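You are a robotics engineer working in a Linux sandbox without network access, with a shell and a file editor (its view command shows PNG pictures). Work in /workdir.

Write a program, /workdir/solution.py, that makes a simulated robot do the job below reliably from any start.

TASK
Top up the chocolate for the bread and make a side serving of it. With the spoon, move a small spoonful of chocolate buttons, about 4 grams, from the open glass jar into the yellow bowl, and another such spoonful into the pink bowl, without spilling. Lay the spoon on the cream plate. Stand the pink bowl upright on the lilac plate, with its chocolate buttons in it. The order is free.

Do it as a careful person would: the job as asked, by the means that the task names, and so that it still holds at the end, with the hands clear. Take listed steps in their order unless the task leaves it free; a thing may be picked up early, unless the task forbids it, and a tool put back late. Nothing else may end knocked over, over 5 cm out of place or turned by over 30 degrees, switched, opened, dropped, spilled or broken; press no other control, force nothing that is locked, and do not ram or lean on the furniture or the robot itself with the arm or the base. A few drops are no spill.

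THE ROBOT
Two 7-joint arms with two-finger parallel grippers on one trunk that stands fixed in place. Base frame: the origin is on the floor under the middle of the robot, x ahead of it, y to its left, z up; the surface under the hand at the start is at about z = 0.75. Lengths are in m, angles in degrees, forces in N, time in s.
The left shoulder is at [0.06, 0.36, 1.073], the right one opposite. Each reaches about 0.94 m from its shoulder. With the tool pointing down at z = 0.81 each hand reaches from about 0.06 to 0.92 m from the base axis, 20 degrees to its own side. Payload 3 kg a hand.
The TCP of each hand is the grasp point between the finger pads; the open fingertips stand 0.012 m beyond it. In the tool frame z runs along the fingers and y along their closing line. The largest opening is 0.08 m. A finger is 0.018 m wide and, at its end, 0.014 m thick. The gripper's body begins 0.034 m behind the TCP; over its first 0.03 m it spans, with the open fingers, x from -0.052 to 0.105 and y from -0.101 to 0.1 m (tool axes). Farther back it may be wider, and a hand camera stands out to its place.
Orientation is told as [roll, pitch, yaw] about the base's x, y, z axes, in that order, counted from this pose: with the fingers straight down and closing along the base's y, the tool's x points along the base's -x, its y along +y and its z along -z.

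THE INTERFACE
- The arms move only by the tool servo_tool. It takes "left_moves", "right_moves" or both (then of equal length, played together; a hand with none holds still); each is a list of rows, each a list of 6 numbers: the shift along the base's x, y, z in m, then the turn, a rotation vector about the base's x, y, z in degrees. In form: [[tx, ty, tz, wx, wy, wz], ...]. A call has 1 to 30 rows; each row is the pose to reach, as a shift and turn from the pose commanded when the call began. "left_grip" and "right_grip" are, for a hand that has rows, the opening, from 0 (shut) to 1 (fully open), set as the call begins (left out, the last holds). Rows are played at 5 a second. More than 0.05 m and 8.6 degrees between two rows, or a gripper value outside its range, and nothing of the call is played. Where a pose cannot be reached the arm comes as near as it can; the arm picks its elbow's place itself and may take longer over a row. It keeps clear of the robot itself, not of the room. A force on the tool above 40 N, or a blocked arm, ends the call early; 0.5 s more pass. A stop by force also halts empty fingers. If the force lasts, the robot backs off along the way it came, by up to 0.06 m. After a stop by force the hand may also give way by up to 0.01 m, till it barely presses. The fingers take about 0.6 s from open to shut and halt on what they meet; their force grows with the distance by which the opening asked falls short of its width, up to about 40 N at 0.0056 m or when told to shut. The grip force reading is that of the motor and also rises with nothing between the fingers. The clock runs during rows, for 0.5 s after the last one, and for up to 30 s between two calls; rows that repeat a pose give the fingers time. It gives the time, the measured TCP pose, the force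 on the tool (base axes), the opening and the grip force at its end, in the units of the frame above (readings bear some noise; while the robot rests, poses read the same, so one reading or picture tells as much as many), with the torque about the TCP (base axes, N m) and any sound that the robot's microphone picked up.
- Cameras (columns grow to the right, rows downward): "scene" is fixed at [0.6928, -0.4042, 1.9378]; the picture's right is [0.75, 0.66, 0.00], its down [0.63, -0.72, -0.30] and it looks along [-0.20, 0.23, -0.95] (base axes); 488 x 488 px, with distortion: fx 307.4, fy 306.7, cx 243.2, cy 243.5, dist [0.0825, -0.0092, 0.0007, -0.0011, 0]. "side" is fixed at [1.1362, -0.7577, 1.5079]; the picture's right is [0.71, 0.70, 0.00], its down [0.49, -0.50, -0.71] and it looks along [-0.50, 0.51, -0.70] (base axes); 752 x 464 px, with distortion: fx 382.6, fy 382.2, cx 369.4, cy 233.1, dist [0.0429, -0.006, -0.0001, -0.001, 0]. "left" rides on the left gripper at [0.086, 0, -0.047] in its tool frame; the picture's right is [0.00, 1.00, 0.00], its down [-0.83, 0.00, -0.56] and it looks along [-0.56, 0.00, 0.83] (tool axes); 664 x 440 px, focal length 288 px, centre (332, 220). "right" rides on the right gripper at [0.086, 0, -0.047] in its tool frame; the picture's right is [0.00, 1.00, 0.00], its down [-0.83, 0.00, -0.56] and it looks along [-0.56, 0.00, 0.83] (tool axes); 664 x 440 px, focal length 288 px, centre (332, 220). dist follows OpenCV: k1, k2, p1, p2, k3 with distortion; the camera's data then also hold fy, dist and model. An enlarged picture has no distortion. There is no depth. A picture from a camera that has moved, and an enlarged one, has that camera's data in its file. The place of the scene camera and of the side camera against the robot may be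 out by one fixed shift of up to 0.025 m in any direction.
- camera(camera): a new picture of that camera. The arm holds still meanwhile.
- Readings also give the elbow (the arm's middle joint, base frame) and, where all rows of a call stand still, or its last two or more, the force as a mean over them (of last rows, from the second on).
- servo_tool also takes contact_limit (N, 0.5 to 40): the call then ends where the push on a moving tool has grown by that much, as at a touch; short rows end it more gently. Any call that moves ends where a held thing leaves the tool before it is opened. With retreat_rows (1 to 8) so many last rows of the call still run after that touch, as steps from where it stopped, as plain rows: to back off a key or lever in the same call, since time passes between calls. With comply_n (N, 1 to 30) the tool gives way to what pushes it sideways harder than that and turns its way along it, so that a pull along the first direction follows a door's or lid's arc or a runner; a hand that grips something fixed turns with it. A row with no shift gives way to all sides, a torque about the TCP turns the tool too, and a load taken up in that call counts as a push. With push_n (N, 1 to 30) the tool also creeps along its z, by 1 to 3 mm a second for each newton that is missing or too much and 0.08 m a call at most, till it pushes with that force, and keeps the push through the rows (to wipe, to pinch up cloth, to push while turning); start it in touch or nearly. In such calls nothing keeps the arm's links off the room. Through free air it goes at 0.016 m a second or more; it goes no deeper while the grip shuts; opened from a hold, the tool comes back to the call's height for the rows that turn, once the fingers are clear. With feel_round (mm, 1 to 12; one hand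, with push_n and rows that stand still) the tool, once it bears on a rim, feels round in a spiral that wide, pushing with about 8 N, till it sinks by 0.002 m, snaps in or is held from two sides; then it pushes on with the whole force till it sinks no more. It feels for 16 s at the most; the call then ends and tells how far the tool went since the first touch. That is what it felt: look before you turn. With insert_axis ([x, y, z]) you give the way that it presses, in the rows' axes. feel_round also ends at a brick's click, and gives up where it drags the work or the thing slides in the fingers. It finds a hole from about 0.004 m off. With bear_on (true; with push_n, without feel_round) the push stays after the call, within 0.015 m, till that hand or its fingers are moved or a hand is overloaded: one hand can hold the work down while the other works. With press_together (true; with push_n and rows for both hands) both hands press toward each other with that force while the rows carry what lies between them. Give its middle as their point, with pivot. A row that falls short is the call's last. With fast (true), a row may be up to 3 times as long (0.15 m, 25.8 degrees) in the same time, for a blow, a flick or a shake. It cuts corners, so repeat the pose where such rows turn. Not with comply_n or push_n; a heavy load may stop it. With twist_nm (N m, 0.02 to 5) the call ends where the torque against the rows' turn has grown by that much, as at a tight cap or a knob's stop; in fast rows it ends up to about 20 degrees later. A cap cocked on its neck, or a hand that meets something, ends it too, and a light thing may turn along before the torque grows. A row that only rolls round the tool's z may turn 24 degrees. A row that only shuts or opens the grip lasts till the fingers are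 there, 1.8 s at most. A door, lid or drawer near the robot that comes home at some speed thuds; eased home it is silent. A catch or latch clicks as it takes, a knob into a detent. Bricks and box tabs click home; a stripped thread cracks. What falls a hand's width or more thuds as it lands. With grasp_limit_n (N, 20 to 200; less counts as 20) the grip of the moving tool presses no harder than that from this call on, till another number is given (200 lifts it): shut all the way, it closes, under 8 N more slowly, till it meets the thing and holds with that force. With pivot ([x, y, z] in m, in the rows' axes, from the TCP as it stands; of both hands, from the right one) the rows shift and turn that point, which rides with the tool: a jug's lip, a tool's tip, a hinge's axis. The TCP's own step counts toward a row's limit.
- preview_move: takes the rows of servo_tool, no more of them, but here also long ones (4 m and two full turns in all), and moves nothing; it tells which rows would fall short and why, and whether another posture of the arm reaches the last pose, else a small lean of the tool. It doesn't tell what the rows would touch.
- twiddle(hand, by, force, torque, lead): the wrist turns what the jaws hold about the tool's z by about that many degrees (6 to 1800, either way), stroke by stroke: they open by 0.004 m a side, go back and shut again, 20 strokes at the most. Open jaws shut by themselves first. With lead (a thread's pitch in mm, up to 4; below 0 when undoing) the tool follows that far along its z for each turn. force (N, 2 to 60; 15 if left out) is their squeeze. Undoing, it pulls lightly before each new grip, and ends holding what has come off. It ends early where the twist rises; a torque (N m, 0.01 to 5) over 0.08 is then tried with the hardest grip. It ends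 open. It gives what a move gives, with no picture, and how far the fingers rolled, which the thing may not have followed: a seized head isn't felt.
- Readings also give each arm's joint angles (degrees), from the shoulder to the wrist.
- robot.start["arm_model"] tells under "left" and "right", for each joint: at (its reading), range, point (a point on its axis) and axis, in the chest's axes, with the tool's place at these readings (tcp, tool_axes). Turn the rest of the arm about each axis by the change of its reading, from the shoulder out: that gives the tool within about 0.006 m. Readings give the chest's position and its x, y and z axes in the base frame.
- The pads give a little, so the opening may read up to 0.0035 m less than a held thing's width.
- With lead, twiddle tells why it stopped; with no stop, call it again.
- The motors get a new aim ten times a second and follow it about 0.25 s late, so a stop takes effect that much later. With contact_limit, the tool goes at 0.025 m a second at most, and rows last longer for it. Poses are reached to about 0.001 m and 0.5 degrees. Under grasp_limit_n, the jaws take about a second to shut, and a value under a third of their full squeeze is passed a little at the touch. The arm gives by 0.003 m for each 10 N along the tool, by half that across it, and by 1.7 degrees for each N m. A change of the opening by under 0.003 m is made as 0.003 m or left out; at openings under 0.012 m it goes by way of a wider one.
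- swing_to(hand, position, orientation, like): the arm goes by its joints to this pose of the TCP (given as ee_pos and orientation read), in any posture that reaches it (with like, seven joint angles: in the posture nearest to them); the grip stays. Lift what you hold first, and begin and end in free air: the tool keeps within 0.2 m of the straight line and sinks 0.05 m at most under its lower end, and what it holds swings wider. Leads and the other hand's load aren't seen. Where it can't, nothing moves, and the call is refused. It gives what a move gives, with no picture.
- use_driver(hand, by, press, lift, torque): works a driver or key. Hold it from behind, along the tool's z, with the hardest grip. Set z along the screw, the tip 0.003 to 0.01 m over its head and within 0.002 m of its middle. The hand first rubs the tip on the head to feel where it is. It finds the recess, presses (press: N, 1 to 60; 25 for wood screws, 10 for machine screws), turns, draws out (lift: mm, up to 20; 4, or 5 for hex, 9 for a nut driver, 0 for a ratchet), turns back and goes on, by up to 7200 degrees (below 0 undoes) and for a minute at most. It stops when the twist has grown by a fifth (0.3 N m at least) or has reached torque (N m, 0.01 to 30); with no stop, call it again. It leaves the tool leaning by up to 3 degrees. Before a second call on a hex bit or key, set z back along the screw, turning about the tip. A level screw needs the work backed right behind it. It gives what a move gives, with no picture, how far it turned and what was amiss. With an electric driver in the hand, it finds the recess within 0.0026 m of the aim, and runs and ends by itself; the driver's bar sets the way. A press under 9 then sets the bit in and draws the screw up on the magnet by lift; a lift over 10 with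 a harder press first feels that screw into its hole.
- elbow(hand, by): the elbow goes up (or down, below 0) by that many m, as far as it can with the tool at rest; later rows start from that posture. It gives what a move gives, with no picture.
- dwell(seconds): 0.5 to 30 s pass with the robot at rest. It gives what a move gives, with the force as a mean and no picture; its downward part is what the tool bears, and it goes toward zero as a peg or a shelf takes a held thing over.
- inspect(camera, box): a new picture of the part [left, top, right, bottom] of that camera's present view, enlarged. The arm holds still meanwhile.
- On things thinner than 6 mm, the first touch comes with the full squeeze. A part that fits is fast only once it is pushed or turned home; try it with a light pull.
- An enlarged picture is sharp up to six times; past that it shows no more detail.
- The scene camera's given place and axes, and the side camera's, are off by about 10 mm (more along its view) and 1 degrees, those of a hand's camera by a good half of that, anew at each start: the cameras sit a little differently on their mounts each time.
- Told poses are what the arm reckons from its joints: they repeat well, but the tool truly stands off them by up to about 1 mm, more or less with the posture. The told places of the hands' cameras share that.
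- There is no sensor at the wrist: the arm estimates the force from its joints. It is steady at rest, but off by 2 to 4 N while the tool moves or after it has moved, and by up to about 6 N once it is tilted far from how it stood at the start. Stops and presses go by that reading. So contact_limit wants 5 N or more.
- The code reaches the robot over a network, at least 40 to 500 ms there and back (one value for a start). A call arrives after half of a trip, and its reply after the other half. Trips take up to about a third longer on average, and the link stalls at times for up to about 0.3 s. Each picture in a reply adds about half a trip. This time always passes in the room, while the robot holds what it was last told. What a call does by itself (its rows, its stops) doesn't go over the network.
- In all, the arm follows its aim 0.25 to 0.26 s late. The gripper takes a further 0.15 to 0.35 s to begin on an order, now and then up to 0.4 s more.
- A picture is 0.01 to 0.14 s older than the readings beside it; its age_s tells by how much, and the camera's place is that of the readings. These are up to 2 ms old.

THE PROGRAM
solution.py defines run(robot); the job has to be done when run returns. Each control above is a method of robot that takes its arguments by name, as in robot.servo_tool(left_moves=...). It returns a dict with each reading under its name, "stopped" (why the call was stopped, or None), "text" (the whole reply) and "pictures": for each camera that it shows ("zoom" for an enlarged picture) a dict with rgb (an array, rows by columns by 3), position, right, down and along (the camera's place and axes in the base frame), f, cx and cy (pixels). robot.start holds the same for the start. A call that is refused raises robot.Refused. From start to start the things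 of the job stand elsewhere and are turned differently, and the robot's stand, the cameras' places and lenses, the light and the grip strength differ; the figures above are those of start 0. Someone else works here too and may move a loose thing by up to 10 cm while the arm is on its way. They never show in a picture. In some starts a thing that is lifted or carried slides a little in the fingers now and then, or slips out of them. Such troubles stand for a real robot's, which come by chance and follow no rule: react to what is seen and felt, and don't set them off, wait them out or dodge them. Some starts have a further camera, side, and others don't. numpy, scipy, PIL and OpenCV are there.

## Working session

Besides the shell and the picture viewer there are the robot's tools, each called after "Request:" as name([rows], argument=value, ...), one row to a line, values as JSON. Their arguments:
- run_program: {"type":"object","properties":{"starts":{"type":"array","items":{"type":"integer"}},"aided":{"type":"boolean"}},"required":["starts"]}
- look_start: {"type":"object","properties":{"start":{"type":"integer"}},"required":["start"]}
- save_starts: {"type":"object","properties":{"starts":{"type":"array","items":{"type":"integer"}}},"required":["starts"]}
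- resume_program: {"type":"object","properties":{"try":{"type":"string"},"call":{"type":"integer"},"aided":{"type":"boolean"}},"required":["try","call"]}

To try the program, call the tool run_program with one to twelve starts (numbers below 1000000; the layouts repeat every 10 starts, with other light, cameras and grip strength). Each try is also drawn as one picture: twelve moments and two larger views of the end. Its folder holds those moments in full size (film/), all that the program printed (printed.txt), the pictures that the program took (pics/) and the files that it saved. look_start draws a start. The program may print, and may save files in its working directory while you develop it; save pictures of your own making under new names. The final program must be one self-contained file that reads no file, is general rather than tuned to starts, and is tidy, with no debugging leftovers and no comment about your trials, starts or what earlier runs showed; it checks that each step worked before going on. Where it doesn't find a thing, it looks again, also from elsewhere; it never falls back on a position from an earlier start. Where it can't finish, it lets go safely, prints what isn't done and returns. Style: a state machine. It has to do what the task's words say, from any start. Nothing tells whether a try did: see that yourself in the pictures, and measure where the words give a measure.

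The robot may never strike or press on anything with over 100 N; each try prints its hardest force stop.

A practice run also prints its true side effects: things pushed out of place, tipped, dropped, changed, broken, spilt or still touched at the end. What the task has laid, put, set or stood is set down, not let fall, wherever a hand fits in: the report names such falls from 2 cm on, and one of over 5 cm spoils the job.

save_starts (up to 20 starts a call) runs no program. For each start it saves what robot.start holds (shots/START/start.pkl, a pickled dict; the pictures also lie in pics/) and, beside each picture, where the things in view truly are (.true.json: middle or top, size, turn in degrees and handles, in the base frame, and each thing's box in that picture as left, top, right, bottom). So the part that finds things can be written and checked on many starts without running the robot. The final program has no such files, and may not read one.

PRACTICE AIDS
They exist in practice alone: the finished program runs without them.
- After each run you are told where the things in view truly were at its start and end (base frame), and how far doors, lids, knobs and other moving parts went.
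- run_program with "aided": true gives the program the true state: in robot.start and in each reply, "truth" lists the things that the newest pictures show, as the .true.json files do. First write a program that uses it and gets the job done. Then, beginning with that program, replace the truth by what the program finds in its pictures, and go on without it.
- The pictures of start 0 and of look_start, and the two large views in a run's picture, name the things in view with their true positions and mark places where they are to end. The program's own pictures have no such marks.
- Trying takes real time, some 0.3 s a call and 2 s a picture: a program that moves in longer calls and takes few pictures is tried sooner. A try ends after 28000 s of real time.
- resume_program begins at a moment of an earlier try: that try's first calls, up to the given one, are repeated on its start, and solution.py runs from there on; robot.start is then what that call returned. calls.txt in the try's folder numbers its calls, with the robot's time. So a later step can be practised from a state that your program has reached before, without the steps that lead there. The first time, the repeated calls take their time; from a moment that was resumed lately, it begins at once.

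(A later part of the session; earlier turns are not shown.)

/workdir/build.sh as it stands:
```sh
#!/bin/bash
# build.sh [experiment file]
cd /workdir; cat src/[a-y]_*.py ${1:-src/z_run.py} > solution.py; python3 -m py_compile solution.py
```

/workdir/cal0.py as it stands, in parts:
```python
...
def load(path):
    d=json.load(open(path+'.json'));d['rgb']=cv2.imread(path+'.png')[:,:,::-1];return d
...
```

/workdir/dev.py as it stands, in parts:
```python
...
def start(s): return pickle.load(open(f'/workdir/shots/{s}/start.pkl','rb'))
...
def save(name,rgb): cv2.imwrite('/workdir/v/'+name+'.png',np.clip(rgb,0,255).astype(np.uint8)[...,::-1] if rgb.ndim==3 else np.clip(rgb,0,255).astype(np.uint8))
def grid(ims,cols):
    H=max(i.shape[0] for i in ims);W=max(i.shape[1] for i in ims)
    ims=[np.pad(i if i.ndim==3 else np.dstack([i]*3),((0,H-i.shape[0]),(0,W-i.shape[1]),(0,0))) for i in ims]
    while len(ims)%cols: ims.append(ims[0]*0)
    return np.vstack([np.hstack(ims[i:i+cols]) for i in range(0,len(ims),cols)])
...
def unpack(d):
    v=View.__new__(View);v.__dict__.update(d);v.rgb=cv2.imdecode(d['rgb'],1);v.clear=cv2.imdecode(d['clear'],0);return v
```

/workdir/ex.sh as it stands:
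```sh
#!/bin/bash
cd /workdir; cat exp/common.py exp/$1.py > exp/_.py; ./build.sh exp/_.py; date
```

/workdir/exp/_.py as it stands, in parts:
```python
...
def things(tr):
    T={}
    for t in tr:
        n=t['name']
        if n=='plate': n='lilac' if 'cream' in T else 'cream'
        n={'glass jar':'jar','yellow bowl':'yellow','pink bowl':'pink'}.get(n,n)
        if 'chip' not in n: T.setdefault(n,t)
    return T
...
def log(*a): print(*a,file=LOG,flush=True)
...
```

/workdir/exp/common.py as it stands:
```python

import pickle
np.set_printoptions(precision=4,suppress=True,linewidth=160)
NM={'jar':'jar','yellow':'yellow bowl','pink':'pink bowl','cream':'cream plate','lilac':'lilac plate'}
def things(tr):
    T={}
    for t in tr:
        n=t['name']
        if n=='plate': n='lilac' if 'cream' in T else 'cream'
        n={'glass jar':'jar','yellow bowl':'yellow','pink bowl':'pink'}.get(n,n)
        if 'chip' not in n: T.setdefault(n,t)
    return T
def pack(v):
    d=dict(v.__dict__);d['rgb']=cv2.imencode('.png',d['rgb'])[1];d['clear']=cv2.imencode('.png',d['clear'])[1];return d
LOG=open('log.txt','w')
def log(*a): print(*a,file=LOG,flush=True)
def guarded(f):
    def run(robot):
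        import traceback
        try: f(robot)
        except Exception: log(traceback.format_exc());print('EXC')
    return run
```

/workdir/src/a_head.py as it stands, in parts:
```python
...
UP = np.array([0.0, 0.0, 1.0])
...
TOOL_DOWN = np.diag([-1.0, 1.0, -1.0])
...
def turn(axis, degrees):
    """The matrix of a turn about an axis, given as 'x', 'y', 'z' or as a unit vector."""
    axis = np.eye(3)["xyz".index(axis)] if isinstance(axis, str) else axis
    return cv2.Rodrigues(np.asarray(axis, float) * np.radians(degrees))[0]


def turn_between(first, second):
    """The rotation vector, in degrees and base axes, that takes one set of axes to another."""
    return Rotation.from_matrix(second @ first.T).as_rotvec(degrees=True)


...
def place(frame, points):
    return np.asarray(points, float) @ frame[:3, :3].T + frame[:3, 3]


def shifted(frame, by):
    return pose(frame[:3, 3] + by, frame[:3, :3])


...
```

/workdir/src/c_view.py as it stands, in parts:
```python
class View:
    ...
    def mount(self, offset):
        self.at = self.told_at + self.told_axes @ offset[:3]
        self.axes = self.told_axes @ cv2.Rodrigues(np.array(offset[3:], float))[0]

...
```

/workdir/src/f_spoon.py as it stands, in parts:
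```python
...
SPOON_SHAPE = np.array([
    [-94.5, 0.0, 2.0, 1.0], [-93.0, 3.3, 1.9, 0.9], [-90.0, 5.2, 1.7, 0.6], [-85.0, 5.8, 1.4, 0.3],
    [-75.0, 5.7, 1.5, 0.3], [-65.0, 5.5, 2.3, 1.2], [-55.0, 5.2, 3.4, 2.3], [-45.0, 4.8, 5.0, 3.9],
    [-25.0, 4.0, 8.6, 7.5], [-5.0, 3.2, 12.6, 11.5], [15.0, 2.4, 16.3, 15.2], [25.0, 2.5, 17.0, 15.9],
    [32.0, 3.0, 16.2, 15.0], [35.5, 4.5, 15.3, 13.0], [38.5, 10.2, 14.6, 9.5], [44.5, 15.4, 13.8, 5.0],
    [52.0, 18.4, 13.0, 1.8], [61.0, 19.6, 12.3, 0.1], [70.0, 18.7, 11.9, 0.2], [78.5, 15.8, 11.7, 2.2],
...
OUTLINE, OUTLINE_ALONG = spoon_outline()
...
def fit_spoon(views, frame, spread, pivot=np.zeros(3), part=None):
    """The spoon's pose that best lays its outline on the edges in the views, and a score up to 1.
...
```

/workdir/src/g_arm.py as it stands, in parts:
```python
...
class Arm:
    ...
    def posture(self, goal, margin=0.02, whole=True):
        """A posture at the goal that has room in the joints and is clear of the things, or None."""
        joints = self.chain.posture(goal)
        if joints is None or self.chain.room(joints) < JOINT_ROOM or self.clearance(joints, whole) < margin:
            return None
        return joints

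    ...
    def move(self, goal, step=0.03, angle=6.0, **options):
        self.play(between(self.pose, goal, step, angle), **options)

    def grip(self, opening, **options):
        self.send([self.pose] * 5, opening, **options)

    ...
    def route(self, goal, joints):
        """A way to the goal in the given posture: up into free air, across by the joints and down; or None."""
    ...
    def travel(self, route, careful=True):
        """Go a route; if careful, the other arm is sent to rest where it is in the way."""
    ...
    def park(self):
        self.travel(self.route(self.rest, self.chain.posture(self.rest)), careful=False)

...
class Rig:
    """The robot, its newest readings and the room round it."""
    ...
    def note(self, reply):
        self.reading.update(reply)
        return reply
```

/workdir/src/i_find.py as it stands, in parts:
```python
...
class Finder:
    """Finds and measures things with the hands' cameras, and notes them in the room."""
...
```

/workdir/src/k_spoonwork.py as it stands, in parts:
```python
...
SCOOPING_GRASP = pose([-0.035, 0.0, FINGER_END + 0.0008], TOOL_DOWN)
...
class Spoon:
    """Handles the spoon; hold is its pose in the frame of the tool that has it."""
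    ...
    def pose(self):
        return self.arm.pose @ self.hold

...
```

Request:
run_program(starts=[21,24,26,28], aided=true)

```text
start 21: the program ran to its end; ended at 884 s after 356 calls; force stops 0; side effects: spoon is still touched; picture: runs/011_start21/film.png
truly, at the start (base frame, m): spoon middle [0.406, 0.185, 0.759], turned -21.0 degrees; glass jar middle [0.64, 0.45, 0.804], turned 99.0 degrees; yellow bowl middle [0.606, 0.036, 0.775], turned -90.0 degrees; pink bowl middle [0.353, 0.005, 0.775], turned 24.0 degrees; plate middle [0.435, -0.343, 0.759], turned -14.0 degrees; plate middle [0.851, -0.228, 0.759], turned 88.0 degrees; chocolate chip middle [0.726, -0.053, 0.765], turned -29.0 degrees; chocolate chip middle [0.755, -0.055, 0.777], turned 10.0 degrees; chocolate chip middle [0.602, 0.067, 0.76], turned -33.0 degrees; chocolate chip middle [0.578, 0.016, 0.773], turned -26.0 degrees; chocolate chip middle [0.774, -0.061, 0.779], turned -80.0 degrees; chocolate chip middle [0.578, 0.047, 0.76], turned -50.0 degrees; chocolate chip middle [0.598, 0.005, 0.76], turned -21.0 degrees; chocolate chip middle [0.589, 0.052, 0.76], turned -25.0 degrees; chocolate chip middle [0.766, -0.054, 0.777], turned 96.0 degrees; chocolate chip middle [0.785, -0.072, 0.777], turned -63.0 degrees
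truly, at the end (base frame, m): spoon middle [0.622, 0.518, 0.897], turned -75.0 degrees; glass jar middle [0.64, 0.452, 0.804], turned 100.0 degrees; yellow bowl middle [0.606, 0.036, 0.775], turned -90.0 degrees; pink bowl middle [0.353, 0.005, 0.775], turned 24.0 degrees; plate middle [0.435, -0.343, 0.759], turned -14.0 degrees; plate middle [0.851, -0.228, 0.759], turned 88.0 degrees; lid middle [0.85, 0.5, 0.763], turned -90.0 degrees; chocolate chip middle [0.578, 0.016, 0.773], turned -26.0 degrees; chocolate chip middle [0.584, 0.023, 0.769], turned 67.0 degrees; chocolate chip middle [0.568, 0.025, 0.767], turned -122.0 degrees; chocolate chip middle [0.596, 0.014, 0.762], turned 156.0 degrees; chocolate chip middle [0.576, 0.028, 0.764], turned -18.0 degrees; chocolate chip middle [0.598, 0.005, 0.76], turned -21.0 degrees; chocolate chip middle [0.595, 0.026, 0.759], turned -32.0 degrees; chocolate chip middle [0.605, 0.015, 0.759], turned -128.0 degrees; chocolate chip middle [0.624, 0.037, 0.759], turned -149.0 degrees

start 24: the program ran to its end; ended at 60 s after 36 calls; force stops 0; side effects: none; picture: runs/011_start24/film.png
truly, at the start (base frame, m): spoon middle [0.422, 0.238, 0.759], turned 89.0 degrees; glass jar middle [0.667, 0.27, 0.804], turned 103.0 degrees; yellow bowl middle [0.636, -0.08, 0.775], turned -84.0 degrees; pink bowl middle [0.38, -0.028, 0.775], turned 36.0 degrees; plate middle [0.504, -0.297, 0.759], turned -120.0 degrees; plate middle [0.783, -0.358, 0.759], turned 128.0 degrees; chocolate chip middle [0.611, -0.104, 0.773], turned -19.0 degrees; chocolate chip middle [0.631, -0.112, 0.76], turned -15.0 degrees; chocolate chip middle [0.616, -0.095, 0.769], turned 72.0 degrees; chocolate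 chip middle [0.6, -0.094, 0.767], turned -121.0 degrees; chocolate chip middle [0.619, -0.107, 0.759], turned -163.0 degrees; chocolate chip middle [0.628, -0.104, 0.762], turned 162.0 degrees; chocolate chip middle [0.608, -0.091, 0.764], turned -12.0 degrees; chocolate chip middle [0.62, -0.095, 0.759], turned -124.0 degrees; chocolate chip middle [0.638, -0.101, 0.759], turned -122.0 degrees; chocolate chip middle [0.627, -0.092, 0.759], turned -26.0 degrees
truly, at the end (base frame, m): spoon middle [0.422, 0.238, 0.759], turned 89.0 degrees; glass jar middle [0.667, 0.27, 0.804], turned 103.0 degrees; yellow bowl middle [0.636, -0.08, 0.775], turned -84.0 degrees; pink bowl middle [0.38, -0.028, 0.775], turned 36.0 degrees; plate middle [0.504, -0.297, 0.759], turned -120.0 degrees; plate middle [0.783, -0.358, 0.759], turned 128.0 degrees; chocolate chip middle [0.629, -0.05, 0.76], turned -27.0 degrees; chocolate chip middle [0.643, -0.063, 0.759], turned -84.0 degrees; chocolate chip middle [0.632, -0.079, 0.759], turned -172.0 degrees; chocolate chip middle [0.775, 0.058, 0.766], turned 155.0 degrees; chocolate chip middle [0.643, -0.085, 0.759], turned -87.0 degrees; chocolate chip middle [0.654, -0.078, 0.759], turned -143.0 degrees; chocolate chip middle [0.79, 0.073, 0.777], turned -166.0 degrees; chocolate chip middle [0.638, -0.101, 0.759], turned -122.0 degrees; chocolate chip middle [0.78, 0.037, 0.768], turned 57.0 degrees; chocolate chip middle [0.806, 0.078, 0.777], turned 117.0 degrees
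EXC

start 26: the program ran to its end; ended at 58 s after 45 calls; force stops 0; side effects: none; picture: runs/011_start26/film.png
truly, at the start (base frame, m): spoon middle [0.433, 0.225, 0.759], turned -28.0 degrees; glass jar middle [0.557, 0.454, 0.804], turned 107.0 degrees; yellow bowl middle [0.617, 0.018, 0.775], turned 88.0 degrees; pink bowl middle [0.442, 0.033, 0.775], turned 55.0 degrees; plate middle [0.471, -0.264, 0.759], turned 39.0 degrees; plate middle [0.75, -0.299, 0.759], turned 18.0 degrees; chocolate chip middle [0.626, 0.049, 0.76], turned 157.0 degrees; chocolate chip middle [0.645, 0.038, 0.773], turned 153.0 degrees; chocolate chip middle [0.618, 0.039, 0.759], turned 50.0 degrees; chocolate chip middle [0.628, 0.04, 0.762], turned -26.0 degrees; chocolate chip middle [0.599, 0.018, 0.759], turned 29.0 degrees; chocolate chip middle [0.755, -0.055, 0.777], turned 10.0 degrees; chocolate chip middle [0.639, 0.03, 0.769], turned -115.0 degrees; chocolate chip middle [0.638, 0.043, 0.759], turned 9.0 degrees; chocolate chip middle [0.611, 0.024, 0.759], turned 85.0 degrees; chocolate chip middle [0.646, 0.04, 0.763], turned -91.0 degrees
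truly, at the end (base frame, m): spoon middle [0.508, 0.18, 0.759], turned -28.0 degrees; glass jar middle [0.557, 0.454, 0.804], turned 107.0 degrees; yellow bowl middle [0.617, 0.018, 0.775], turned 88.0 degrees; pink bowl middle [0.442, 0.033, 0.775], turned 55.0 degrees; plate middle [0.471, -0.264, 0.759], turned 39.0 degrees; plate middle [0.75, -0.299, 0.759], turned 18.0 degrees; chocolate chip middle [0.618, 0.039, 0.759], turned 50.0 degrees; chocolate chip middle [0.599, 0.018, 0.759], turned 29.0 degrees; chocolate chip middle [0.645, 0.038, 0.773], turned 153.0 degrees; chocolate chip middle [0.627, 0.028, 0.759], turned 147.0 degrees; chocolate chip middle [0.607, 0.002, 0.759], turned 88.0 degrees; chocolate chip middle [0.646, 0.025, 0.764], turned 160.0 degrees; chocolate chip middle [0.655, 0.027, 0.767], turned 52.0 degrees; chocolate chip middle [0.74, 0.123, 0.777], turned -166.0 degrees; chocolate chip middle [0.73, 0.087, 0.768], turned 57.0 degrees; chocolate chip middle [0.742, 0.097, 0.777], turned 84.0 degrees
EXC

start 28: the program ran to its end; ended at 211 s after 114 calls; force stops 0; side effects: spoon is still touched; picture: runs/011_start28/film.png
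truly, at the start (base frame, m): spoon middle [0.373, 0.258, 0.759], turned 49.0 degrees; glass jar middle [0.582, 0.299, 0.804], turned -87.0 degrees; yellow bowl middle [0.556, -0.014, 0.775], turned -90.0 degrees; pink bowl middle [0.293, -0.049, 0.775], turned -49.0 degrees; plate middle [0.4, -0.367, 0.759], turned 43.0 degrees; plate middle [0.81, -0.365, 0.759], turned -64.0 degrees; chocolate chip middle [0.528, -0.034, 0.773], turned -26.0 degrees; chocolate chip middle [0.534, -0.027, 0.769], turned 67.0 degrees; chocolate chip middle [0.518, -0.025, 0.767], turned -122.0 degrees; chocolate chip middle [0.548, -0.045, 0.76], turned -21.0 degrees; chocolate chip middle [0.535, -0.039, 0.759], turned -169.0 degrees; chocolate chip middle [0.546, -0.036, 0.762], turned 156.0 degrees; chocolate chip middle [0.526, -0.022, 0.764], turned -18.0 degrees; chocolate chip middle [0.538, -0.027, 0.759], turned -129.0 degrees; chocolate chip middle [0.555, -0.035, 0.759], turned -128.0 degrees; chocolate chip middle [0.545, -0.024, 0.759], turned -32.0 degrees
truly, at the end (base frame, m): spoon middle [0.593, 0.265, 0.942], turned -67.0 degrees; glass jar middle [0.582, 0.299, 0.804], turned -87.0 degrees; yellow bowl middle [0.556, -0.014, 0.775], turned -90.0 degrees; pink bowl middle [0.293, -0.049, 0.775], turned -49.0 degrees; plate middle [0.4, -0.367, 0.759], turned 43.0 degrees; plate middle [0.81, -0.365, 0.759], turned -64.0 degrees; chocolate chip middle [0.723, 0.111, 0.765], turned 127.0 degrees; chocolate chip middle [0.697, 0.034, 0.777], turned -153.0 degrees; chocolate chip middle [0.692, 0.047, 0.777], turned 84.0 degrees; chocolate chip middle [0.69, 0.073, 0.777], turned -166.0 degrees; chocolate chip middle [0.706, 0.078, 0.777], turned 117.0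 degrees; chocolate chip middle [0.711, 0.042, 0.777], turned 55.0 degrees; chocolate chip middle [0.74, 0.111, 0.765], turned -63.0 degrees; chocolate chip middle [0.701, 0.071, 0.779], turned -147.0 degrees; chocolate chip middle [0.722, 0.086, 0.777], turned 97.0 degrees; chocolate chip middle [0.714, 0.05, 0.777], turned 122.0 degrees
EXC
```

```bash
cd /workdir; tail -n 30 runs/011*/log.txt | cut -c1-170
```

```text
==> runs/011_start21/log.txt <==
pick the left arm was stopped: stopped in row 6 (left hand): the held thing left the tool; the commanded pose is now the measured one
0 None 3 0.33 tip [ -0.3   1.6 -12.2] piv [0.6 4.2 0.5] tot 4.0 0.0095 [0.6401 0.4501] 141.3
1 (0.002, 0.0343, 0.0138, 2.0) 3 0.49 tip [ -1.5   0.1 -19.2] piv [0.2 7.9 0.2] tot 11.9 0.0091 [0.6404 0.4499] 188.9
2 (0.004, 0.0334, 0.0124, 10.0) 3 0.44 tip [-0.1  0.5 -1.8] piv [-0.3  0.8  0.2] tot 12.6 0.0091 [0.6404 0.45  ] 234.8
3 (0.0052, 0.0311, 0.0208, 10.0) 3 0.38 tip [ 0.2  0.2 -1.3] piv [0.2 0.5 0.1] tot 13.1 0.0091 [0.6403 0.4502] 279.6
4 (0.0217, 0.0312, 0.0185, 2.0) 3 0.44 tip [ -6.5  -2.8 -22.7] piv [ 0.8  9.7 -1.1] tot 22.8 0.0088 [0.6402 0.4501] 324.4
5 (0.0204, 0.0349, 0.019, 10.0) 3 0.41 tip [ -1.1   1.1 -13.7] piv [0.1 5.8 0.4] tot 28.7 0.0088 [0.6401 0.4509] 369.3
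6 None 3 0.42 tip [-0.5  0.9 -3.1] piv [0.3 0.4 0.3] tot 0.1 0.0095 [0.6402 0.4513] 460.4
7 (-0.0031, 0.0382, 0.0168, 2.0) 3 0.42 tip [ 0.5 -1.  -9.1] piv [-0.   3.6 -0.2] tot 3.7 0.0095 [0.6401 0.4508] 506.8
8 (-0.0001, 0.035, 0.0154, 10.0) 3 0.45 tip [ -2.9   0.4 -23.8] piv [ 0.7 10.2 -0.1] tot 13.9 0.0091 [0.6399 0.4509] 552.7
9 (-0.0022, 0.0293, 0.0188, 10.0) 3 0.41 tip [-0.7  0.9 -9.6] piv [-0.4  3.9  0.4] tot 17.7 0.0091 [0.64  0.451] 597.5
10 (0.0135, 0.0314, 0.0122, 10.0) 3 0.41 tip [ 0.5  0.2 -0.9] piv [-0.6  0.2  0.1] tot 17.9 0.0091 [0.6403 0.4508] 642.6
11 (0.0033, 0.0315, 0.0203, 2.0) 3 0.44 tip [ -1.   -1.6 -16.5] piv [ 1.2  7.1 -0.5] tot 25.0 0.0091 [0.64  0.451] 689.0
12 None 3 0.39 tip [  2.6   0.8 -12. ] piv [0.9 4.3 0.4] tot 4.3 0.0095 [0.6398 0.4511] 779.8
13 (0.008, 0.0358, 0.0206, 10.0) 3 0.45 tip [ -3.7  -0.  -20.1] piv [ 1.1  8.  -0.1] tot 12.3 0.0095 [0.64   0.4514] 824.5
14 (0.0059, 0.0379, 0.0141, 10.0) 3 0.44 tip [ -1.3  -2.2 -14.7] piv [-0.4  5.9 -0.9] tot 18.3 0.0091 [0.6403 0.4513] 869.6

==> runs/011_start24/log.txt <==
Traceback (most recent call last):
  File "solution.py", line 1096, in run
    try: f(robot)
         ~^^^^^^^
  File "solution.py", line 1129, in run
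    fetch()
    ~~~~~^^
  File "solution.py", line 1126, in fetch
    if sp.pick(L,SCOOPING_GRASP): return inspect(None,[])
       ~~~~~~~^^^^^^^^^^^^^^^^^^
  File "solution.py", line 976, in pick
    arm.travel(arm.route(over, arm.chain.follow(self.grasp_posture(arm, goal), between(goal, over))[-1]))
                               ~~~~~~~~~~~~~~~~~~~~~~~~~~~~~~~~~~~~~~~~~~~~~~~~~~~~~~~~~~~~~~~~~~~~^^^^
TypeError: 'NoneType' object is not subscriptable


==> runs/011_start26/log.txt <==
Traceback (most recent call last):
  File "solution.py", line 1096, in run
    try: f(robot)
         ~^^^^^^^
  File "solution.py", line 1129, in run
    fetch()
    ~~~~~^^
  File "solution.py", line 1126, in fetch
    if sp.pick(L,SCOOPING_GRASP): return inspect(None,[])
       ~~~~~~~^^^^^^^^^^^^^^^^^^
  File "solution.py", line 976, in pick
    arm.travel(arm.route(over, arm.chain.follow(self.grasp_posture(arm, goal), between(goal, over))[-1]))
                               ~~~~~~~~~~~~~~~~~~~~~~~~~~~~~~~~~~~~~~~~~~~~~~~~~~~~~~~~~~~~~~~~~~~~^^^^
TypeError: 'NoneType' object is not subscriptable


==> runs/011_start28/log.txt <==
pick the left arm was stopped: stopped in row 3 (left hand): the held thing left the tool; the commanded pose is now the measured one
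0 None 3 0.34 tip [3.5 2.8 0.3] piv [ 3.9 -0.3  1.7] tot 0.0 0.0096 [0.5821 0.2986] 124.3
1 (-0.003, 0.0341, 0.0126, 2.0) 3 0.42 tip [-0.4  0.2 -3.3] piv [6.4 1.  0.1] tot 1.1 0.0092 [0.5818 0.2986] 166.2
2 (0.0106, 0.0314, 0.0153, 2.0) 3 0.42 tip [ 0.3 -0.5 -2.4] piv [ 4.3  0.9 -0.2] tot 2.0 0.0092 [0.582  0.2987] 207.5
Traceback (most recent call last):
  File "solution.py", line 1096, in run
    try: f(robot)
         ~^^^^^^^
  File "solution.py", line 1134, in run
    hd=sp.approach('jar',into+(st+up)[::5]+OUT_OF_JAR);jar=room.things['jar'];L.laden=True;tails=[]
  File "solution.py", line 1040, in approach
    self.carry(self.poses([OVER_VESSEL], centre, heading)[0])
    ~~~~~~~~~~^^^^^^^^^^^^^^^^^^^^^^^^^^^^^^^^^^^^^^^^^^^^^^^
  File "solution.py", line 1023, in carry
    self.check_grip()
    ~~~~~~~~~~~~~~~^^
  File "solution.py", line 963, in check_grip
    raise Trouble("the spoon is not in the fingers")
<run_path>.Trouble: the spoon is not in the fingers
```

```bash
cd /workdir && cat > t3.py <<'E'
from dev import *
for s in(21,28):
  D=pickle.load(open(f'runs/011_start{s}/data.pkl','rb'))
  for i,d in enumerate(D):
    o=[]
    for v,P in d['tails']:
        w=unpack(v);w.mount(np.zeros(6)) if 0 else None
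        F0=P@d['before']
        F,sc=fit_spoon([w],F0,(.0007,.0007,.0005,4,6,1),np.array([-.042,0,.005]),OUTLINE[:,0]<-.055)
        r=turn_between(np.eye(3),(np.linalg.inv(F0)@F)[:3,:3]);o.append(f'{r[1]:.1f}({sc:.2f})')
    r=turn_between(np.eye(3),(np.linalg.inv(d['before'])@d['hold'])[:3,:3])
    dd=np.linalg.inv(d['before'])@d['hold']
    xs=np.linspace(-.07,0,71);m=np.linalg.norm(place(dd,np.c_[xs,0*xs,np.interp(xs,SPOON_SHAPE[:,0],SPOON_SHAPE[:,2])])-np.c_[xs,0*xs,np.interp(xs,SPOON_SHAPE[:,0],SPOON_SHAPE[:,2])],axis=1)
    print(s,i,*o,'final',r[1].round(1),'fixed pt',xs[m.argmin()].round(3),(m.min()*1000).round(1),'TCP in spoon',(np.linalg.inv(d['hold'])[:3,3]*1000).round(1))
D=pickle.load(open(f'runs/011_start21/data.pkl','rb'))
ims=[unpack(D[i]['tails'][j][0]).rgb[60:440,182:482] for i,j in((1,0),(1,2),(5,2))]
D=pickle.load(open(f'runs/011_start28/data.pkl','rb'))
ims+=[unpack(D[2]['tails'][2][0]).rgb[60:440,182:482]]
save('a',grid(ims,4))
E
python3 t3.py; sed -n '44,60p' runs/011_start21/calls.txt | tr '\n' ';'; echo;  sed -n '44,60p' runs/011_start28/calls.txt | tr '\n' ';'
```

```text
21 0 final 4.2 fixed pt -0.07 0.7 TCP in spoon [-34.8  -0.5  15.3]
21 1 9.8(0.41) 8.8(0.38) 8.9(0.35) final 7.9 fixed pt -0.045 1.2 TCP in spoon [-35.2  -0.1  16.8]
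21 2 5.1(0.28) 4.9(0.25) 6.2(0.26) final 0.8 fixed pt -0.04 0.2 TCP in spoon [-35.1  -0.1  16.9]
21 3 5.3(0.27) 5.6(0.26) 6.3(0.19) final 0.5 fixed pt -0.061 0.1 TCP in spoon [-35.3  -0.2  17.1]
21 4 13.9(0.33) 10.4(0.26) 11.6(0.31) final 9.7 fixed pt -0.036 5.6 TCP in spoon [-31.8   0.4  18.5]
21 5 8.7(0.29) 7.5(0.27) 8.6(0.26) final 5.8 fixed pt -0.039 1.0 TCP in spoon [-32.1   0.3  19.4]
21 6 final 0.4 fixed pt -0.07 2.2 TCP in spoon [-34.5  -0.1  15.7]
21 7 8.9(0.29) 7.8(0.29) 8.2(0.31) final 3.6 fixed pt -0.051 0.5 TCP in spoon [-35.6   0.4  16.6]
21 8 5.7(0.32) 4.1(0.35) 8.4(0.29) final 10.2 fixed pt -0.038 1.9 TCP in spoon [-35.6   0.   17.4]
21 9 8.1(0.37) 7.4(0.37) 7.9(0.36) final 3.9 fixed pt -0.045 0.9 TCP in spoon [-35.7  -0.   18.2]
21 10 4.7(0.41) 4.9(0.37) 6.3(0.37) final 0.2 fixed pt -0.07 0.6 TCP in spoon [-36.2  -0.2  18.7]
21 11 12.0(0.32) 10.0(0.31) 11.7(0.30) final 7.1 fixed pt -0.038 0.8 TCP in spoon [-37.1   0.5  19. ]
21 12 final 4.3 fixed pt -0.065 2.3 TCP in spoon [-38.    0.2  14.8]
21 13 7.7(0.29) 6.8(0.28) 5.1(0.27) final 8.0 fixed pt -0.047 3.3 TCP in spoon [-36.3   0.3  16.7]
21 14 9.4(0.40) 9.5(0.34) 9.9(0.34) final 5.9 fixed pt -0.046 1.2 TCP in spoon [-36.4   0.4  17.8]
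28 0 final -0.3 fixed pt 0.0 3.6 TCP in spoon [-38.5   1.2  13.5]
28 1 4.2(0.45) 2.5(0.41) 2.2(0.38) final 1.0 fixed pt -0.07 1.0 TCP in spoon [-38.2   1.8  14.3]
28 2 5.6(0.40) 4.4(0.38) 5.4(0.30) final 0.9 fixed pt -0.035 0.6 TCP in spoon [-38.5   1.9  14.6]
44 76.0 s servo_tool;45 79.5 s servo_tool;46 80.6 s servo_tool;47 81.7 s servo_tool;48 84.1 s servo_tool;49 85.9 s servo_tool;50 87.9 s servo_tool;51 90.3 s servo_tool;52 92.0 s servo_tool;53 93.0 s servo_tool;54 95.2 s swing_to;55 95.5 s camera;56 96.2 s inspect;57 98.8 s swing_to;58 100.2 s servo_tool;59 100.6 s camera;60 101.2 s inspect;
44 63.1 s servo_tool;45 63.9 s servo_tool;46 65.9 s servo_tool;47 67.5 s servo_tool;48 69.3 s servo_tool;49 70.7 s servo_tool;50 73.1 s servo_tool;51 74.3 s servo_tool;52 75.2 s servo_tool;53 78.3 s swing_to;54 78.4 s camera;55 78.7 s inspect;56 82.3 s swing_to;57 83.5 s servo_tool;58 83.6 s camera;59 83.8 s inspect;60 86.0 s servo_tool;
```

View /workdir/v/a.png

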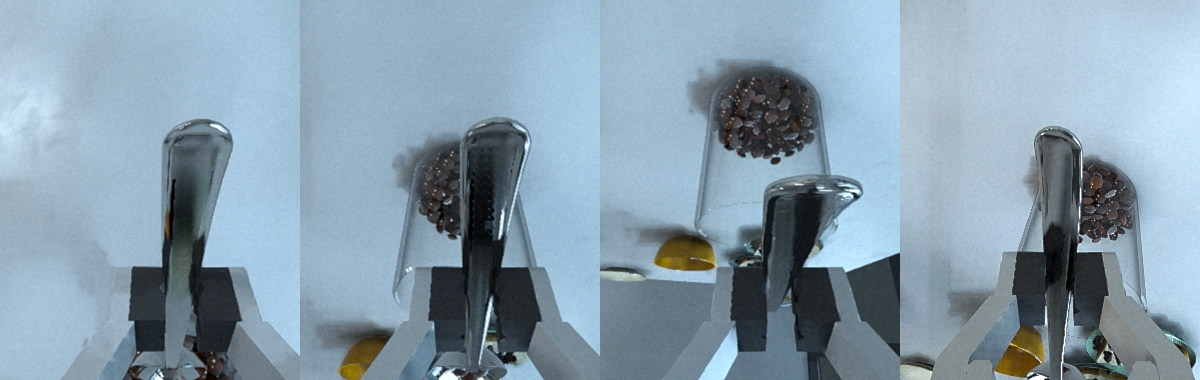

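```bash
cd /workdir && cat > exp/e7.py <<'E'
@guarded
def run(robot):
    rig=Rig(robot);L,R=rig.left,rig.right;T=things(robot.start['truth']);F=Finder(rig);room=rig.room;sp=Spoon(rig,F)
    log(T['spoon'])
    def tr():
        t=things(rig.note(robot.camera(camera='scene'))['truth']);return t.get('spoon') or things(rig.note(robot.camera(camera='left'))['truth']).get('spoon')
    R.park()
    for i in range(4):
        t=tr();S=pose([*t['centre'][:2],.75],turn('z',t['yaw']));g=S@SCOOPING_GRASP
        o=shifted(g,UP*.05);L.travel(L.route(o,L.chain.posture(o)));L.move(shifted(g,UP*.004),opening=.035);L.move(g,.001);L.grip(0);L.grip(0)
        if L.gap<.003: log('miss');L.grip(.08);L.move(shifted(g,UP*.1));continue
        try: L.move(shifted(g,UP*.03),.006);L.move(shifted(g,UP*.15),.02);break
        except Trouble as e: log(e,L.pose[2,3],rig.reading['clock']);L.grip(.08)
    def st():
        t=tr();c=place(np.linalg.inv(L.pose),t['centre'])*1000;lo=(L.pose[2,3]-t['foot_top_z'][0])*1000
        return f"{lo:.0f}"
    A=pose([.5,.2,.95],turn('z',-45)@TOOL_DOWN);log('lift',st());L.move(A,.02,5);log('toA',st())
    o=[]
    for k in range(5): rig.note(robot.dwell(seconds=8));o.append(st())
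    log('dwell',*o,L.gap);o=[]
    for k in range(6): L.move(shifted(A,[0,.25*((k+1)%2),0]),.02);o.append(st())
    log('carry',*o,L.gap);o=[]
    B=pose([.5,.2,.95],turn('z',-45)@turn('y',60)@TOOL_DOWN)
    for k in range(4): L.move(B,.02,6);L.move(A,.02,6);o.append(st())
    log('tilt',*o,L.gap);o=[]
    for k in range(6): L.move(shifted(A,[0,0,.12*((k+1)%2)]),.02);o.append(st())
    log('updown',*o,L.gap,rig.reading['left_grasp_force'])
E
./ex.sh e7
```

```text
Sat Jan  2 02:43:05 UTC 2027
```

Request:
run_program(starts=[21,27,0,31,47], aided=true)

```text
start 21: the program ran to its end; ended at 134 s after 59 calls; force stops 0; side effects: spoon is still touched; picture: runs/012_start21/film.png
truly, at the start (base frame, m): spoon middle [0.406, 0.185, 0.759], turned -21.0 degrees; glass jar middle [0.64, 0.45, 0.804], turned 99.0 degrees; yellow bowl middle [0.606, 0.036, 0.775], turned -90.0 degrees; pink bowl middle [0.353, 0.005, 0.775], turned 24.0 degrees; plate middle [0.435, -0.343, 0.759], turned -14.0 degrees; plate middle [0.851, -0.228, 0.759], turned 88.0 degrees; chocolate chip middle [0.726, -0.053, 0.765], turned -29.0 degrees; chocolate chip middle [0.755, -0.055, 0.777], turned 10.0 degrees; chocolate chip middle [0.602, 0.067, 0.76], turned -33.0 degrees; chocolate chip middle [0.578, 0.016, 0.773], turned -26.0 degrees; chocolate chip middle [0.774, -0.061, 0.779], turned -80.0 degrees; chocolate chip middle [0.578, 0.047, 0.76], turned -50.0 degrees; chocolate chip middle [0.598, 0.005, 0.76], turned -21.0 degrees; chocolate chip middle [0.589, 0.052, 0.76], turned -25.0 degrees; chocolate chip middle [0.766, -0.054, 0.777], turned 96.0 degrees; chocolate chip middle [0.785, -0.072, 0.777], turned -63.0 degrees
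truly, at the end (base frame, m): spoon middle [0.525, 0.175, 0.942], turned -46.0 degrees; glass jar middle [0.64, 0.45, 0.804], turned 99.0 degrees; yellow bowl middle [0.606, 0.036, 0.775], turned -90.0 degrees; pink bowl middle [0.353, 0.005, 0.775], turned 24.0 degrees; plate middle [0.435, -0.343, 0.759], turned -14.0 degrees; plate middle [0.851, -0.228, 0.759], turned 88.0 degrees; chocolate chip middle [0.602, 0.067, 0.76], turned -33.0 degrees; chocolate chip middle [0.578, 0.047, 0.76], turned -50.0 degrees; chocolate chip middle [0.589, 0.052, 0.76], turned -25.0 degrees; chocolate chip middle [0.568, 0.025, 0.767], turned -122.0 degrees; chocolate chip middle [0.577, 0.036, 0.76], turned 175.0 degrees; chocolate chip middle [0.576, 0.028, 0.764], turned -18.0 degrees; chocolate chip middle [0.584, 0.023, 0.769], turned 67.0 degrees; chocolate chip middle [0.578, 0.016, 0.773], turned -26.0 degrees; chocolate chip middle [0.615, 0.053, 0.759], turned -90.0 degrees; chocolate chip middle [0.602, 0.038, 0.759], turned -179.0 degrees

start 27: the program ran to its end; ended at 146 s after 59 calls; force stops 0; side effects: spoon is still touched; picture: runs/012_start27/film.png
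truly, at the start (base frame, m): spoon middle [0.416, 0.23, 0.759], turned 18.0 degrees; glass jar middle [0.678, 0.238, 0.804], turned 34.0 degrees; yellow bowl middle [0.632, -0.018, 0.775], turned -44.0 degrees; pink bowl middle [0.388, -0.086, 0.775], turned 39.0 degrees; plate middle [0.452, -0.317, 0.759], turned 123.0 degrees; plate middle [0.935, -0.288, 0.759], turned -3.0 degrees; chocolate chip middle [0.607, 0.001, 0.76], turned 13.0 degrees; chocolate chip middle [0.627, 0.0, 0.759], turned -44.0 degrees; chocolate chip middle [0.644, -0.005, 0.759], turned -103.0 degrees; chocolate chip middle [0.61, -0.019, 0.76], turned 21.0 degrees; chocolate chip middle [0.628, -0.02, 0.759], turned -132.0 degrees; chocolate chip middle [0.605, -0.03, 0.76], turned -4.0 degrees; chocolate chip middle [0.641, -0.018, 0.759], turned -47.0 degrees; chocolate chip middle [0.626, -0.043, 0.769], turned 112.0 degrees; chocolate chip middle [0.633, -0.033, 0.759], turned 14.0 degrees; chocolate chip middle [0.612, -0.039, 0.76], turned -139.0 degrees
truly, at the end (base frame, m): spoon middle [0.525, 0.175, 0.939], turned -45.0 degrees; glass jar middle [0.678, 0.238, 0.804], turned 34.0 degrees; yellow bowl middle [0.632, -0.018, 0.775], turned -44.0 degrees; pink bowl middle [0.388, -0.086, 0.775], turned 39.0 degrees; plate middle [0.452, -0.317, 0.759], turned 123.0 degrees; plate middle [0.935, -0.288, 0.759], turned -3.0 degrees; chocolate chip middle [0.607, 0.001, 0.76], turned 13.0 degrees; chocolate chip middle [0.627, 0.0, 0.759], turned -44.0 degrees; chocolate chip middle [0.61, -0.019, 0.76], turned 21.0 degrees; chocolate chip middle [0.644, -0.005, 0.759], turned -103.0 degrees; chocolate chip middle [0.605, -0.03, 0.76], turned -4.0 degrees; chocolate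 chip middle [0.628, -0.02, 0.759], turned -132.0 degrees; chocolate chip middle [0.641, -0.018, 0.759], turned -47.0 degrees; chocolate chip middle [0.612, -0.039, 0.76], turned -139.0 degrees; chocolate chip middle [0.633, -0.033, 0.759], turned 14.0 degrees; chocolate chip middle [0.626, -0.043, 0.769], turned 112.0 degrees

start 0: the program ran to its end; ended at 121 s after 59 calls; force stops 0; side effects: spoon is still touched; picture: runs/012_start0/film.png
truly, at the start (base frame, m): spoon middle [0.529, 0.21, 0.759], turned 92.0 degrees; glass jar middle [0.648, 0.356, 0.804], turned 43.0 degrees; yellow bowl middle [0.664, -0.089, 0.775], turned 168.0 degrees; pink bowl middle [0.392, -0.055, 0.775], turned 50.0 degrees; plate middle [0.453, -0.373, 0.759], turned 118.0 degrees; plate middle [0.891, -0.424, 0.759], turned -126.0 degrees; chocolate chip middle [0.661, -0.107, 0.759], turned 109.0 degrees; chocolate chip middle [0.79, 0.073, 0.777], turned -166.0 degrees; chocolate chip middle [0.657, -0.094, 0.759], turned 165.0 degrees; chocolate chip middle [0.644, -0.075, 0.762], turned 54.0 degrees; chocolate chip middle [0.801, 0.071, 0.779], turned -147.0 degrees; chocolate chip middle [0.775, 0.058, 0.766], turned 155.0 degrees; chocolate chip middle [0.806, 0.078, 0.777], turned 117.0 degrees; chocolate chip middle [0.678, -0.102, 0.759], turned 168.0 degrees; chocolate chip middle [0.656, -0.077, 0.759], turned -134.0 degrees; chocolate chip middle [0.666, -0.085, 0.759], turned 80.0 degrees
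truly, at the end (base frame, m): spoon middle [0.525, 0.176, 0.943], turned -45.0 degrees; glass jar middle [0.648, 0.356, 0.804], turned 43.0 degrees; yellow bowl middle [0.664, -0.089, 0.775], turned 168.0 degrees; pink bowl middle [0.392, -0.055, 0.775], turned 50.0 degrees; plate middle [0.453, -0.373, 0.759], turned 118.0 degrees; plate middle [0.891, -0.424, 0.759], turned -126.0 degrees; chocolate chip middle [0.649, -0.058, 0.773], turned -127.0 degrees; chocolate chip middle [0.656, -0.065, 0.769], turned -35.0 degrees; chocolate chip middle [0.775, 0.058, 0.766], turned 155.0 degrees; chocolate chip middle [0.79, 0.073, 0.777], turned -166.0 degrees; chocolate chip middle [0.644, -0.075, 0.762], turned 54.0 degrees; chocolate chip middle [0.775, 0.047, 0.766], turned -94.0 degrees; chocolate chip middle [0.801, 0.071, 0.779], turned -147.0 degrees; chocolate chip middle [0.656, -0.077, 0.759], turned -134.0 degrees; chocolate chip middle [0.78, 0.037, 0.768], turned 57.0 degrees; chocolate chip middle [0.806, 0.078, 0.777], turned 117.0 degrees

start 31: the program ran to its end; ended at 118 s after 59 calls; force stops 0; side effects: spoon is still touched; picture: runs/012_start31/film.png
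truly, at the start (base frame, m): spoon middle [0.406, 0.185, 0.759], turned -21.0 degrees; glass jar middle [0.64, 0.45, 0.804], turned 99.0 degrees; yellow bowl middle [0.606, 0.036, 0.775], turned -90.0 degrees; pink bowl middle [0.353, 0.005, 0.775], turned 24.0 degrees; plate middle [0.435, -0.343, 0.759], turned -14.0 degrees; plate middle [0.851, -0.228, 0.759], turned 88.0 degrees; chocolate chip middle [0.578, 0.016, 0.773], turned -26.0 degrees; chocolate chip middle [0.74, 0.123, 0.777], turned -166.0 degrees; chocolate chip middle [0.598, 0.005, 0.76], turned -21.0 degrees; chocolate chip middle [0.568, 0.025, 0.767], turned -122.0 degrees; chocolate chip middle [0.585, 0.011, 0.759], turned -169.0 degrees; chocolate chip middle [0.584, 0.023, 0.769], turned 67.0 degrees; chocolate chip middle [0.756, 0.128, 0.777], turned 117.0 degrees; chocolate chip middle [0.751, 0.121, 0.779], turned -147.0 degrees; chocolate chip middle [0.596, 0.014, 0.762], turned 156.0 degrees; chocolate chip middle [0.576, 0.028, 0.764], turned -18.0 degrees
truly, at the end (base frame, m): spoon middle [0.524, 0.176, 0.935], turned -45.0 degrees; glass jar middle [0.64, 0.45, 0.804], turned 99.0 degrees; yellow bowl middle [0.606, 0.036, 0.775], turned -90.0 degrees; pink bowl middle [0.353, 0.005, 0.775], turned 24.0 degrees; plate middle [0.435, -0.343, 0.759], turned -14.0 degrees; plate middle [0.851, -0.228, 0.759], turned 88.0 degrees; chocolate chip middle [0.602, 0.067, 0.76], turned -33.0 degrees; chocolate chip middle [0.578, 0.047, 0.76], turned -50.0 degrees; chocolate chip middle [0.589, 0.052, 0.76], turned -25.0 degrees; chocolate chip middle [0.568, 0.025, 0.767], turned -122.0 degrees; chocolate chip middle [0.577, 0.036, 0.76], turned 175.0 degrees; chocolate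 chip middle [0.576, 0.028, 0.764], turned -18.0 degrees; chocolate chip middle [0.584, 0.023, 0.769], turned 67.0 degrees; chocolate chip middle [0.578, 0.016, 0.773], turned -26.0 degrees; chocolate chip middle [0.615, 0.053, 0.759], turned -90.0 degrees; chocolate chip middle [0.602, 0.038, 0.759], turned -179.0 degrees

start 47: the program ran to its end; ended at 120 s after 59 calls; force stops 0; side effects: spoon is still touched; picture: runs/012_start47/film.png
truly, at the start (base frame, m): spoon middle [0.416, 0.23, 0.759], turned 18.0 degrees; glass jar middle [0.678, 0.238, 0.804], turned 34.0 degrees; yellow bowl middle [0.632, -0.018, 0.775], turned -44.0 degrees; pink bowl middle [0.388, -0.086, 0.775], turned 39.0 degrees; plate middle [0.452, -0.317, 0.759], turned 123.0 degrees; plate middle [0.935, -0.288, 0.759], turned -3.0 degrees; chocolate chip middle [0.628, -0.053, 0.773], turned 21.0 degrees; chocolate chip middle [0.614, -0.052, 0.767], turned -81.0 degrees; chocolate chip middle [0.607, 0.001, 0.76], turned 13.0 degrees; chocolate chip middle [0.626, -0.043, 0.769], turned 112.0 degrees; chocolate chip middle [0.618, -0.045, 0.764], turned 28.0 degrees; chocolate chip middle [0.627, 0.0, 0.759], turned -44.0 degrees; chocolate chip middle [0.636, -0.05, 0.759], turned -123.0 degrees; chocolate chip middle [0.61, -0.019, 0.76], turned 21.0 degrees; chocolate chip middle [0.612, -0.039, 0.76], turned -139.0 degrees; chocolate chip middle [0.629, -0.04, 0.759], turned -84.0 degrees
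truly, at the end (base frame, m): spoon middle [0.525, 0.174, 0.943], turned -45.0 degrees; glass jar middle [0.678, 0.238, 0.804], turned 34.0 degrees; yellow bowl middle [0.632, -0.018, 0.775], turned -44.0 degrees; pink bowl middle [0.388, -0.086, 0.775], turned 39.0 degrees; plate middle [0.452, -0.317, 0.759], turned 123.0 degrees; plate middle [0.935, -0.288, 0.759], turned -3.0 degrees; chocolate chip middle [0.607, 0.001, 0.76], turned 13.0 degrees; chocolate chip middle [0.627, 0.0, 0.759], turned -44.0 degrees; chocolate chip middle [0.61, -0.019, 0.76], turned 21.0 degrees; chocolate chip middle [0.644, -0.005, 0.759], turned -103.0 degrees; chocolate chip middle [0.605, -0.03, 0.76], turned -4.0 degrees; chocolate chip middle [0.628, -0.02, 0.759], turned -132.0 degrees; chocolate chip middle [0.641, -0.018, 0.759], turned -47.0 degrees; chocolate chip middle [0.612, -0.039, 0.76], turned -139.0 degrees; chocolate chip middle [0.633, -0.033, 0.759], turned 14.0 degrees; chocolate chip middle [0.626, -0.043, 0.769], turned 112.0 degrees
```

```bash
cd /workdir; tail -n 30 runs/012*/log.txt | cut -c1-250
```

```text
==> runs/012_start0/log.txt <==
{'name': 'spoon', 'centre': [0.529, 0.21, 0.759], 'size': [0.189, 0.039, 0.018], 'yaw': 92.0, 'tilt': 0, 'foot_top_z': [0.75, 0.768], 'handles': [[0.53, 0.184, 0.758]]}
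lift 13
toA 14
dwell 15 15 16 17 18 0.0095
carry 18 17 19 19 19 19 0.0095
tilt 19 21 21 21 0.0094
updown 22 22 21 22 22 23 0.0094 40.1

==> runs/012_start21/log.txt <==
{'name': 'spoon', 'centre': [0.406, 0.185, 0.759], 'size': [0.189, 0.039, 0.018], 'yaw': -21.0, 'tilt': 0, 'foot_top_z': [0.75, 0.768], 'handles': [[0.381, 0.194, 0.758]]}
lift 14
toA 13
dwell 14 15 16 18 19 0.0095
carry 19 20 21 20 20 22 0.0095
tilt 21 21 21 23 0.0095
updown 22 23 23 23 23 24 0.0095 29.8

==> runs/012_start27/log.txt <==
{'name': 'spoon', 'centre': [0.416, 0.23, 0.759], 'size': [0.189, 0.039, 0.018], 'yaw': 18.0, 'tilt': 0, 'foot_top_z': [0.75, 0.768], 'handles': [[0.391, 0.222, 0.758]]}
lift 15
toA 13
dwell 14 15 16 16 17 0.0095
carry 18 18 30 30 31 30 0.0095
tilt 32 32 31 31 0.0095
updown 32 32 32 32 34 32 0.0095 38.2

==> runs/012_start31/log.txt <==
{'name': 'spoon', 'centre': [0.406, 0.185, 0.759], 'size': [0.189, 0.039, 0.018], 'yaw': -21.0, 'tilt': 0, 'foot_top_z': [0.75, 0.768], 'handles': [[0.381, 0.194, 0.758]]}
lift 15
toA 13
dwell 14 15 16 17 18 0.0096
carry 18 18 20 20 21 20 0.0096
tilt 21 21 23 23 0.0096
updown 22 22 23 23 23 46 0.0096 34.0

==> runs/012_start47/log.txt <==
{'name': 'spoon', 'centre': [0.416, 0.23, 0.759], 'size': [0.189, 0.039, 0.018], 'yaw': 18.0, 'tilt': 0, 'foot_top_z': [0.75, 0.768], 'handles': [[0.391, 0.222, 0.758]]}
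lift 14
toA 14
dwell 15 15 16 17 18 0.0095
carry 18 17 19 18 21 19 0.0095
tilt 20 19 21 22 0.0095
updown 21 20 21 22 22 23 0.0095 39.8
```

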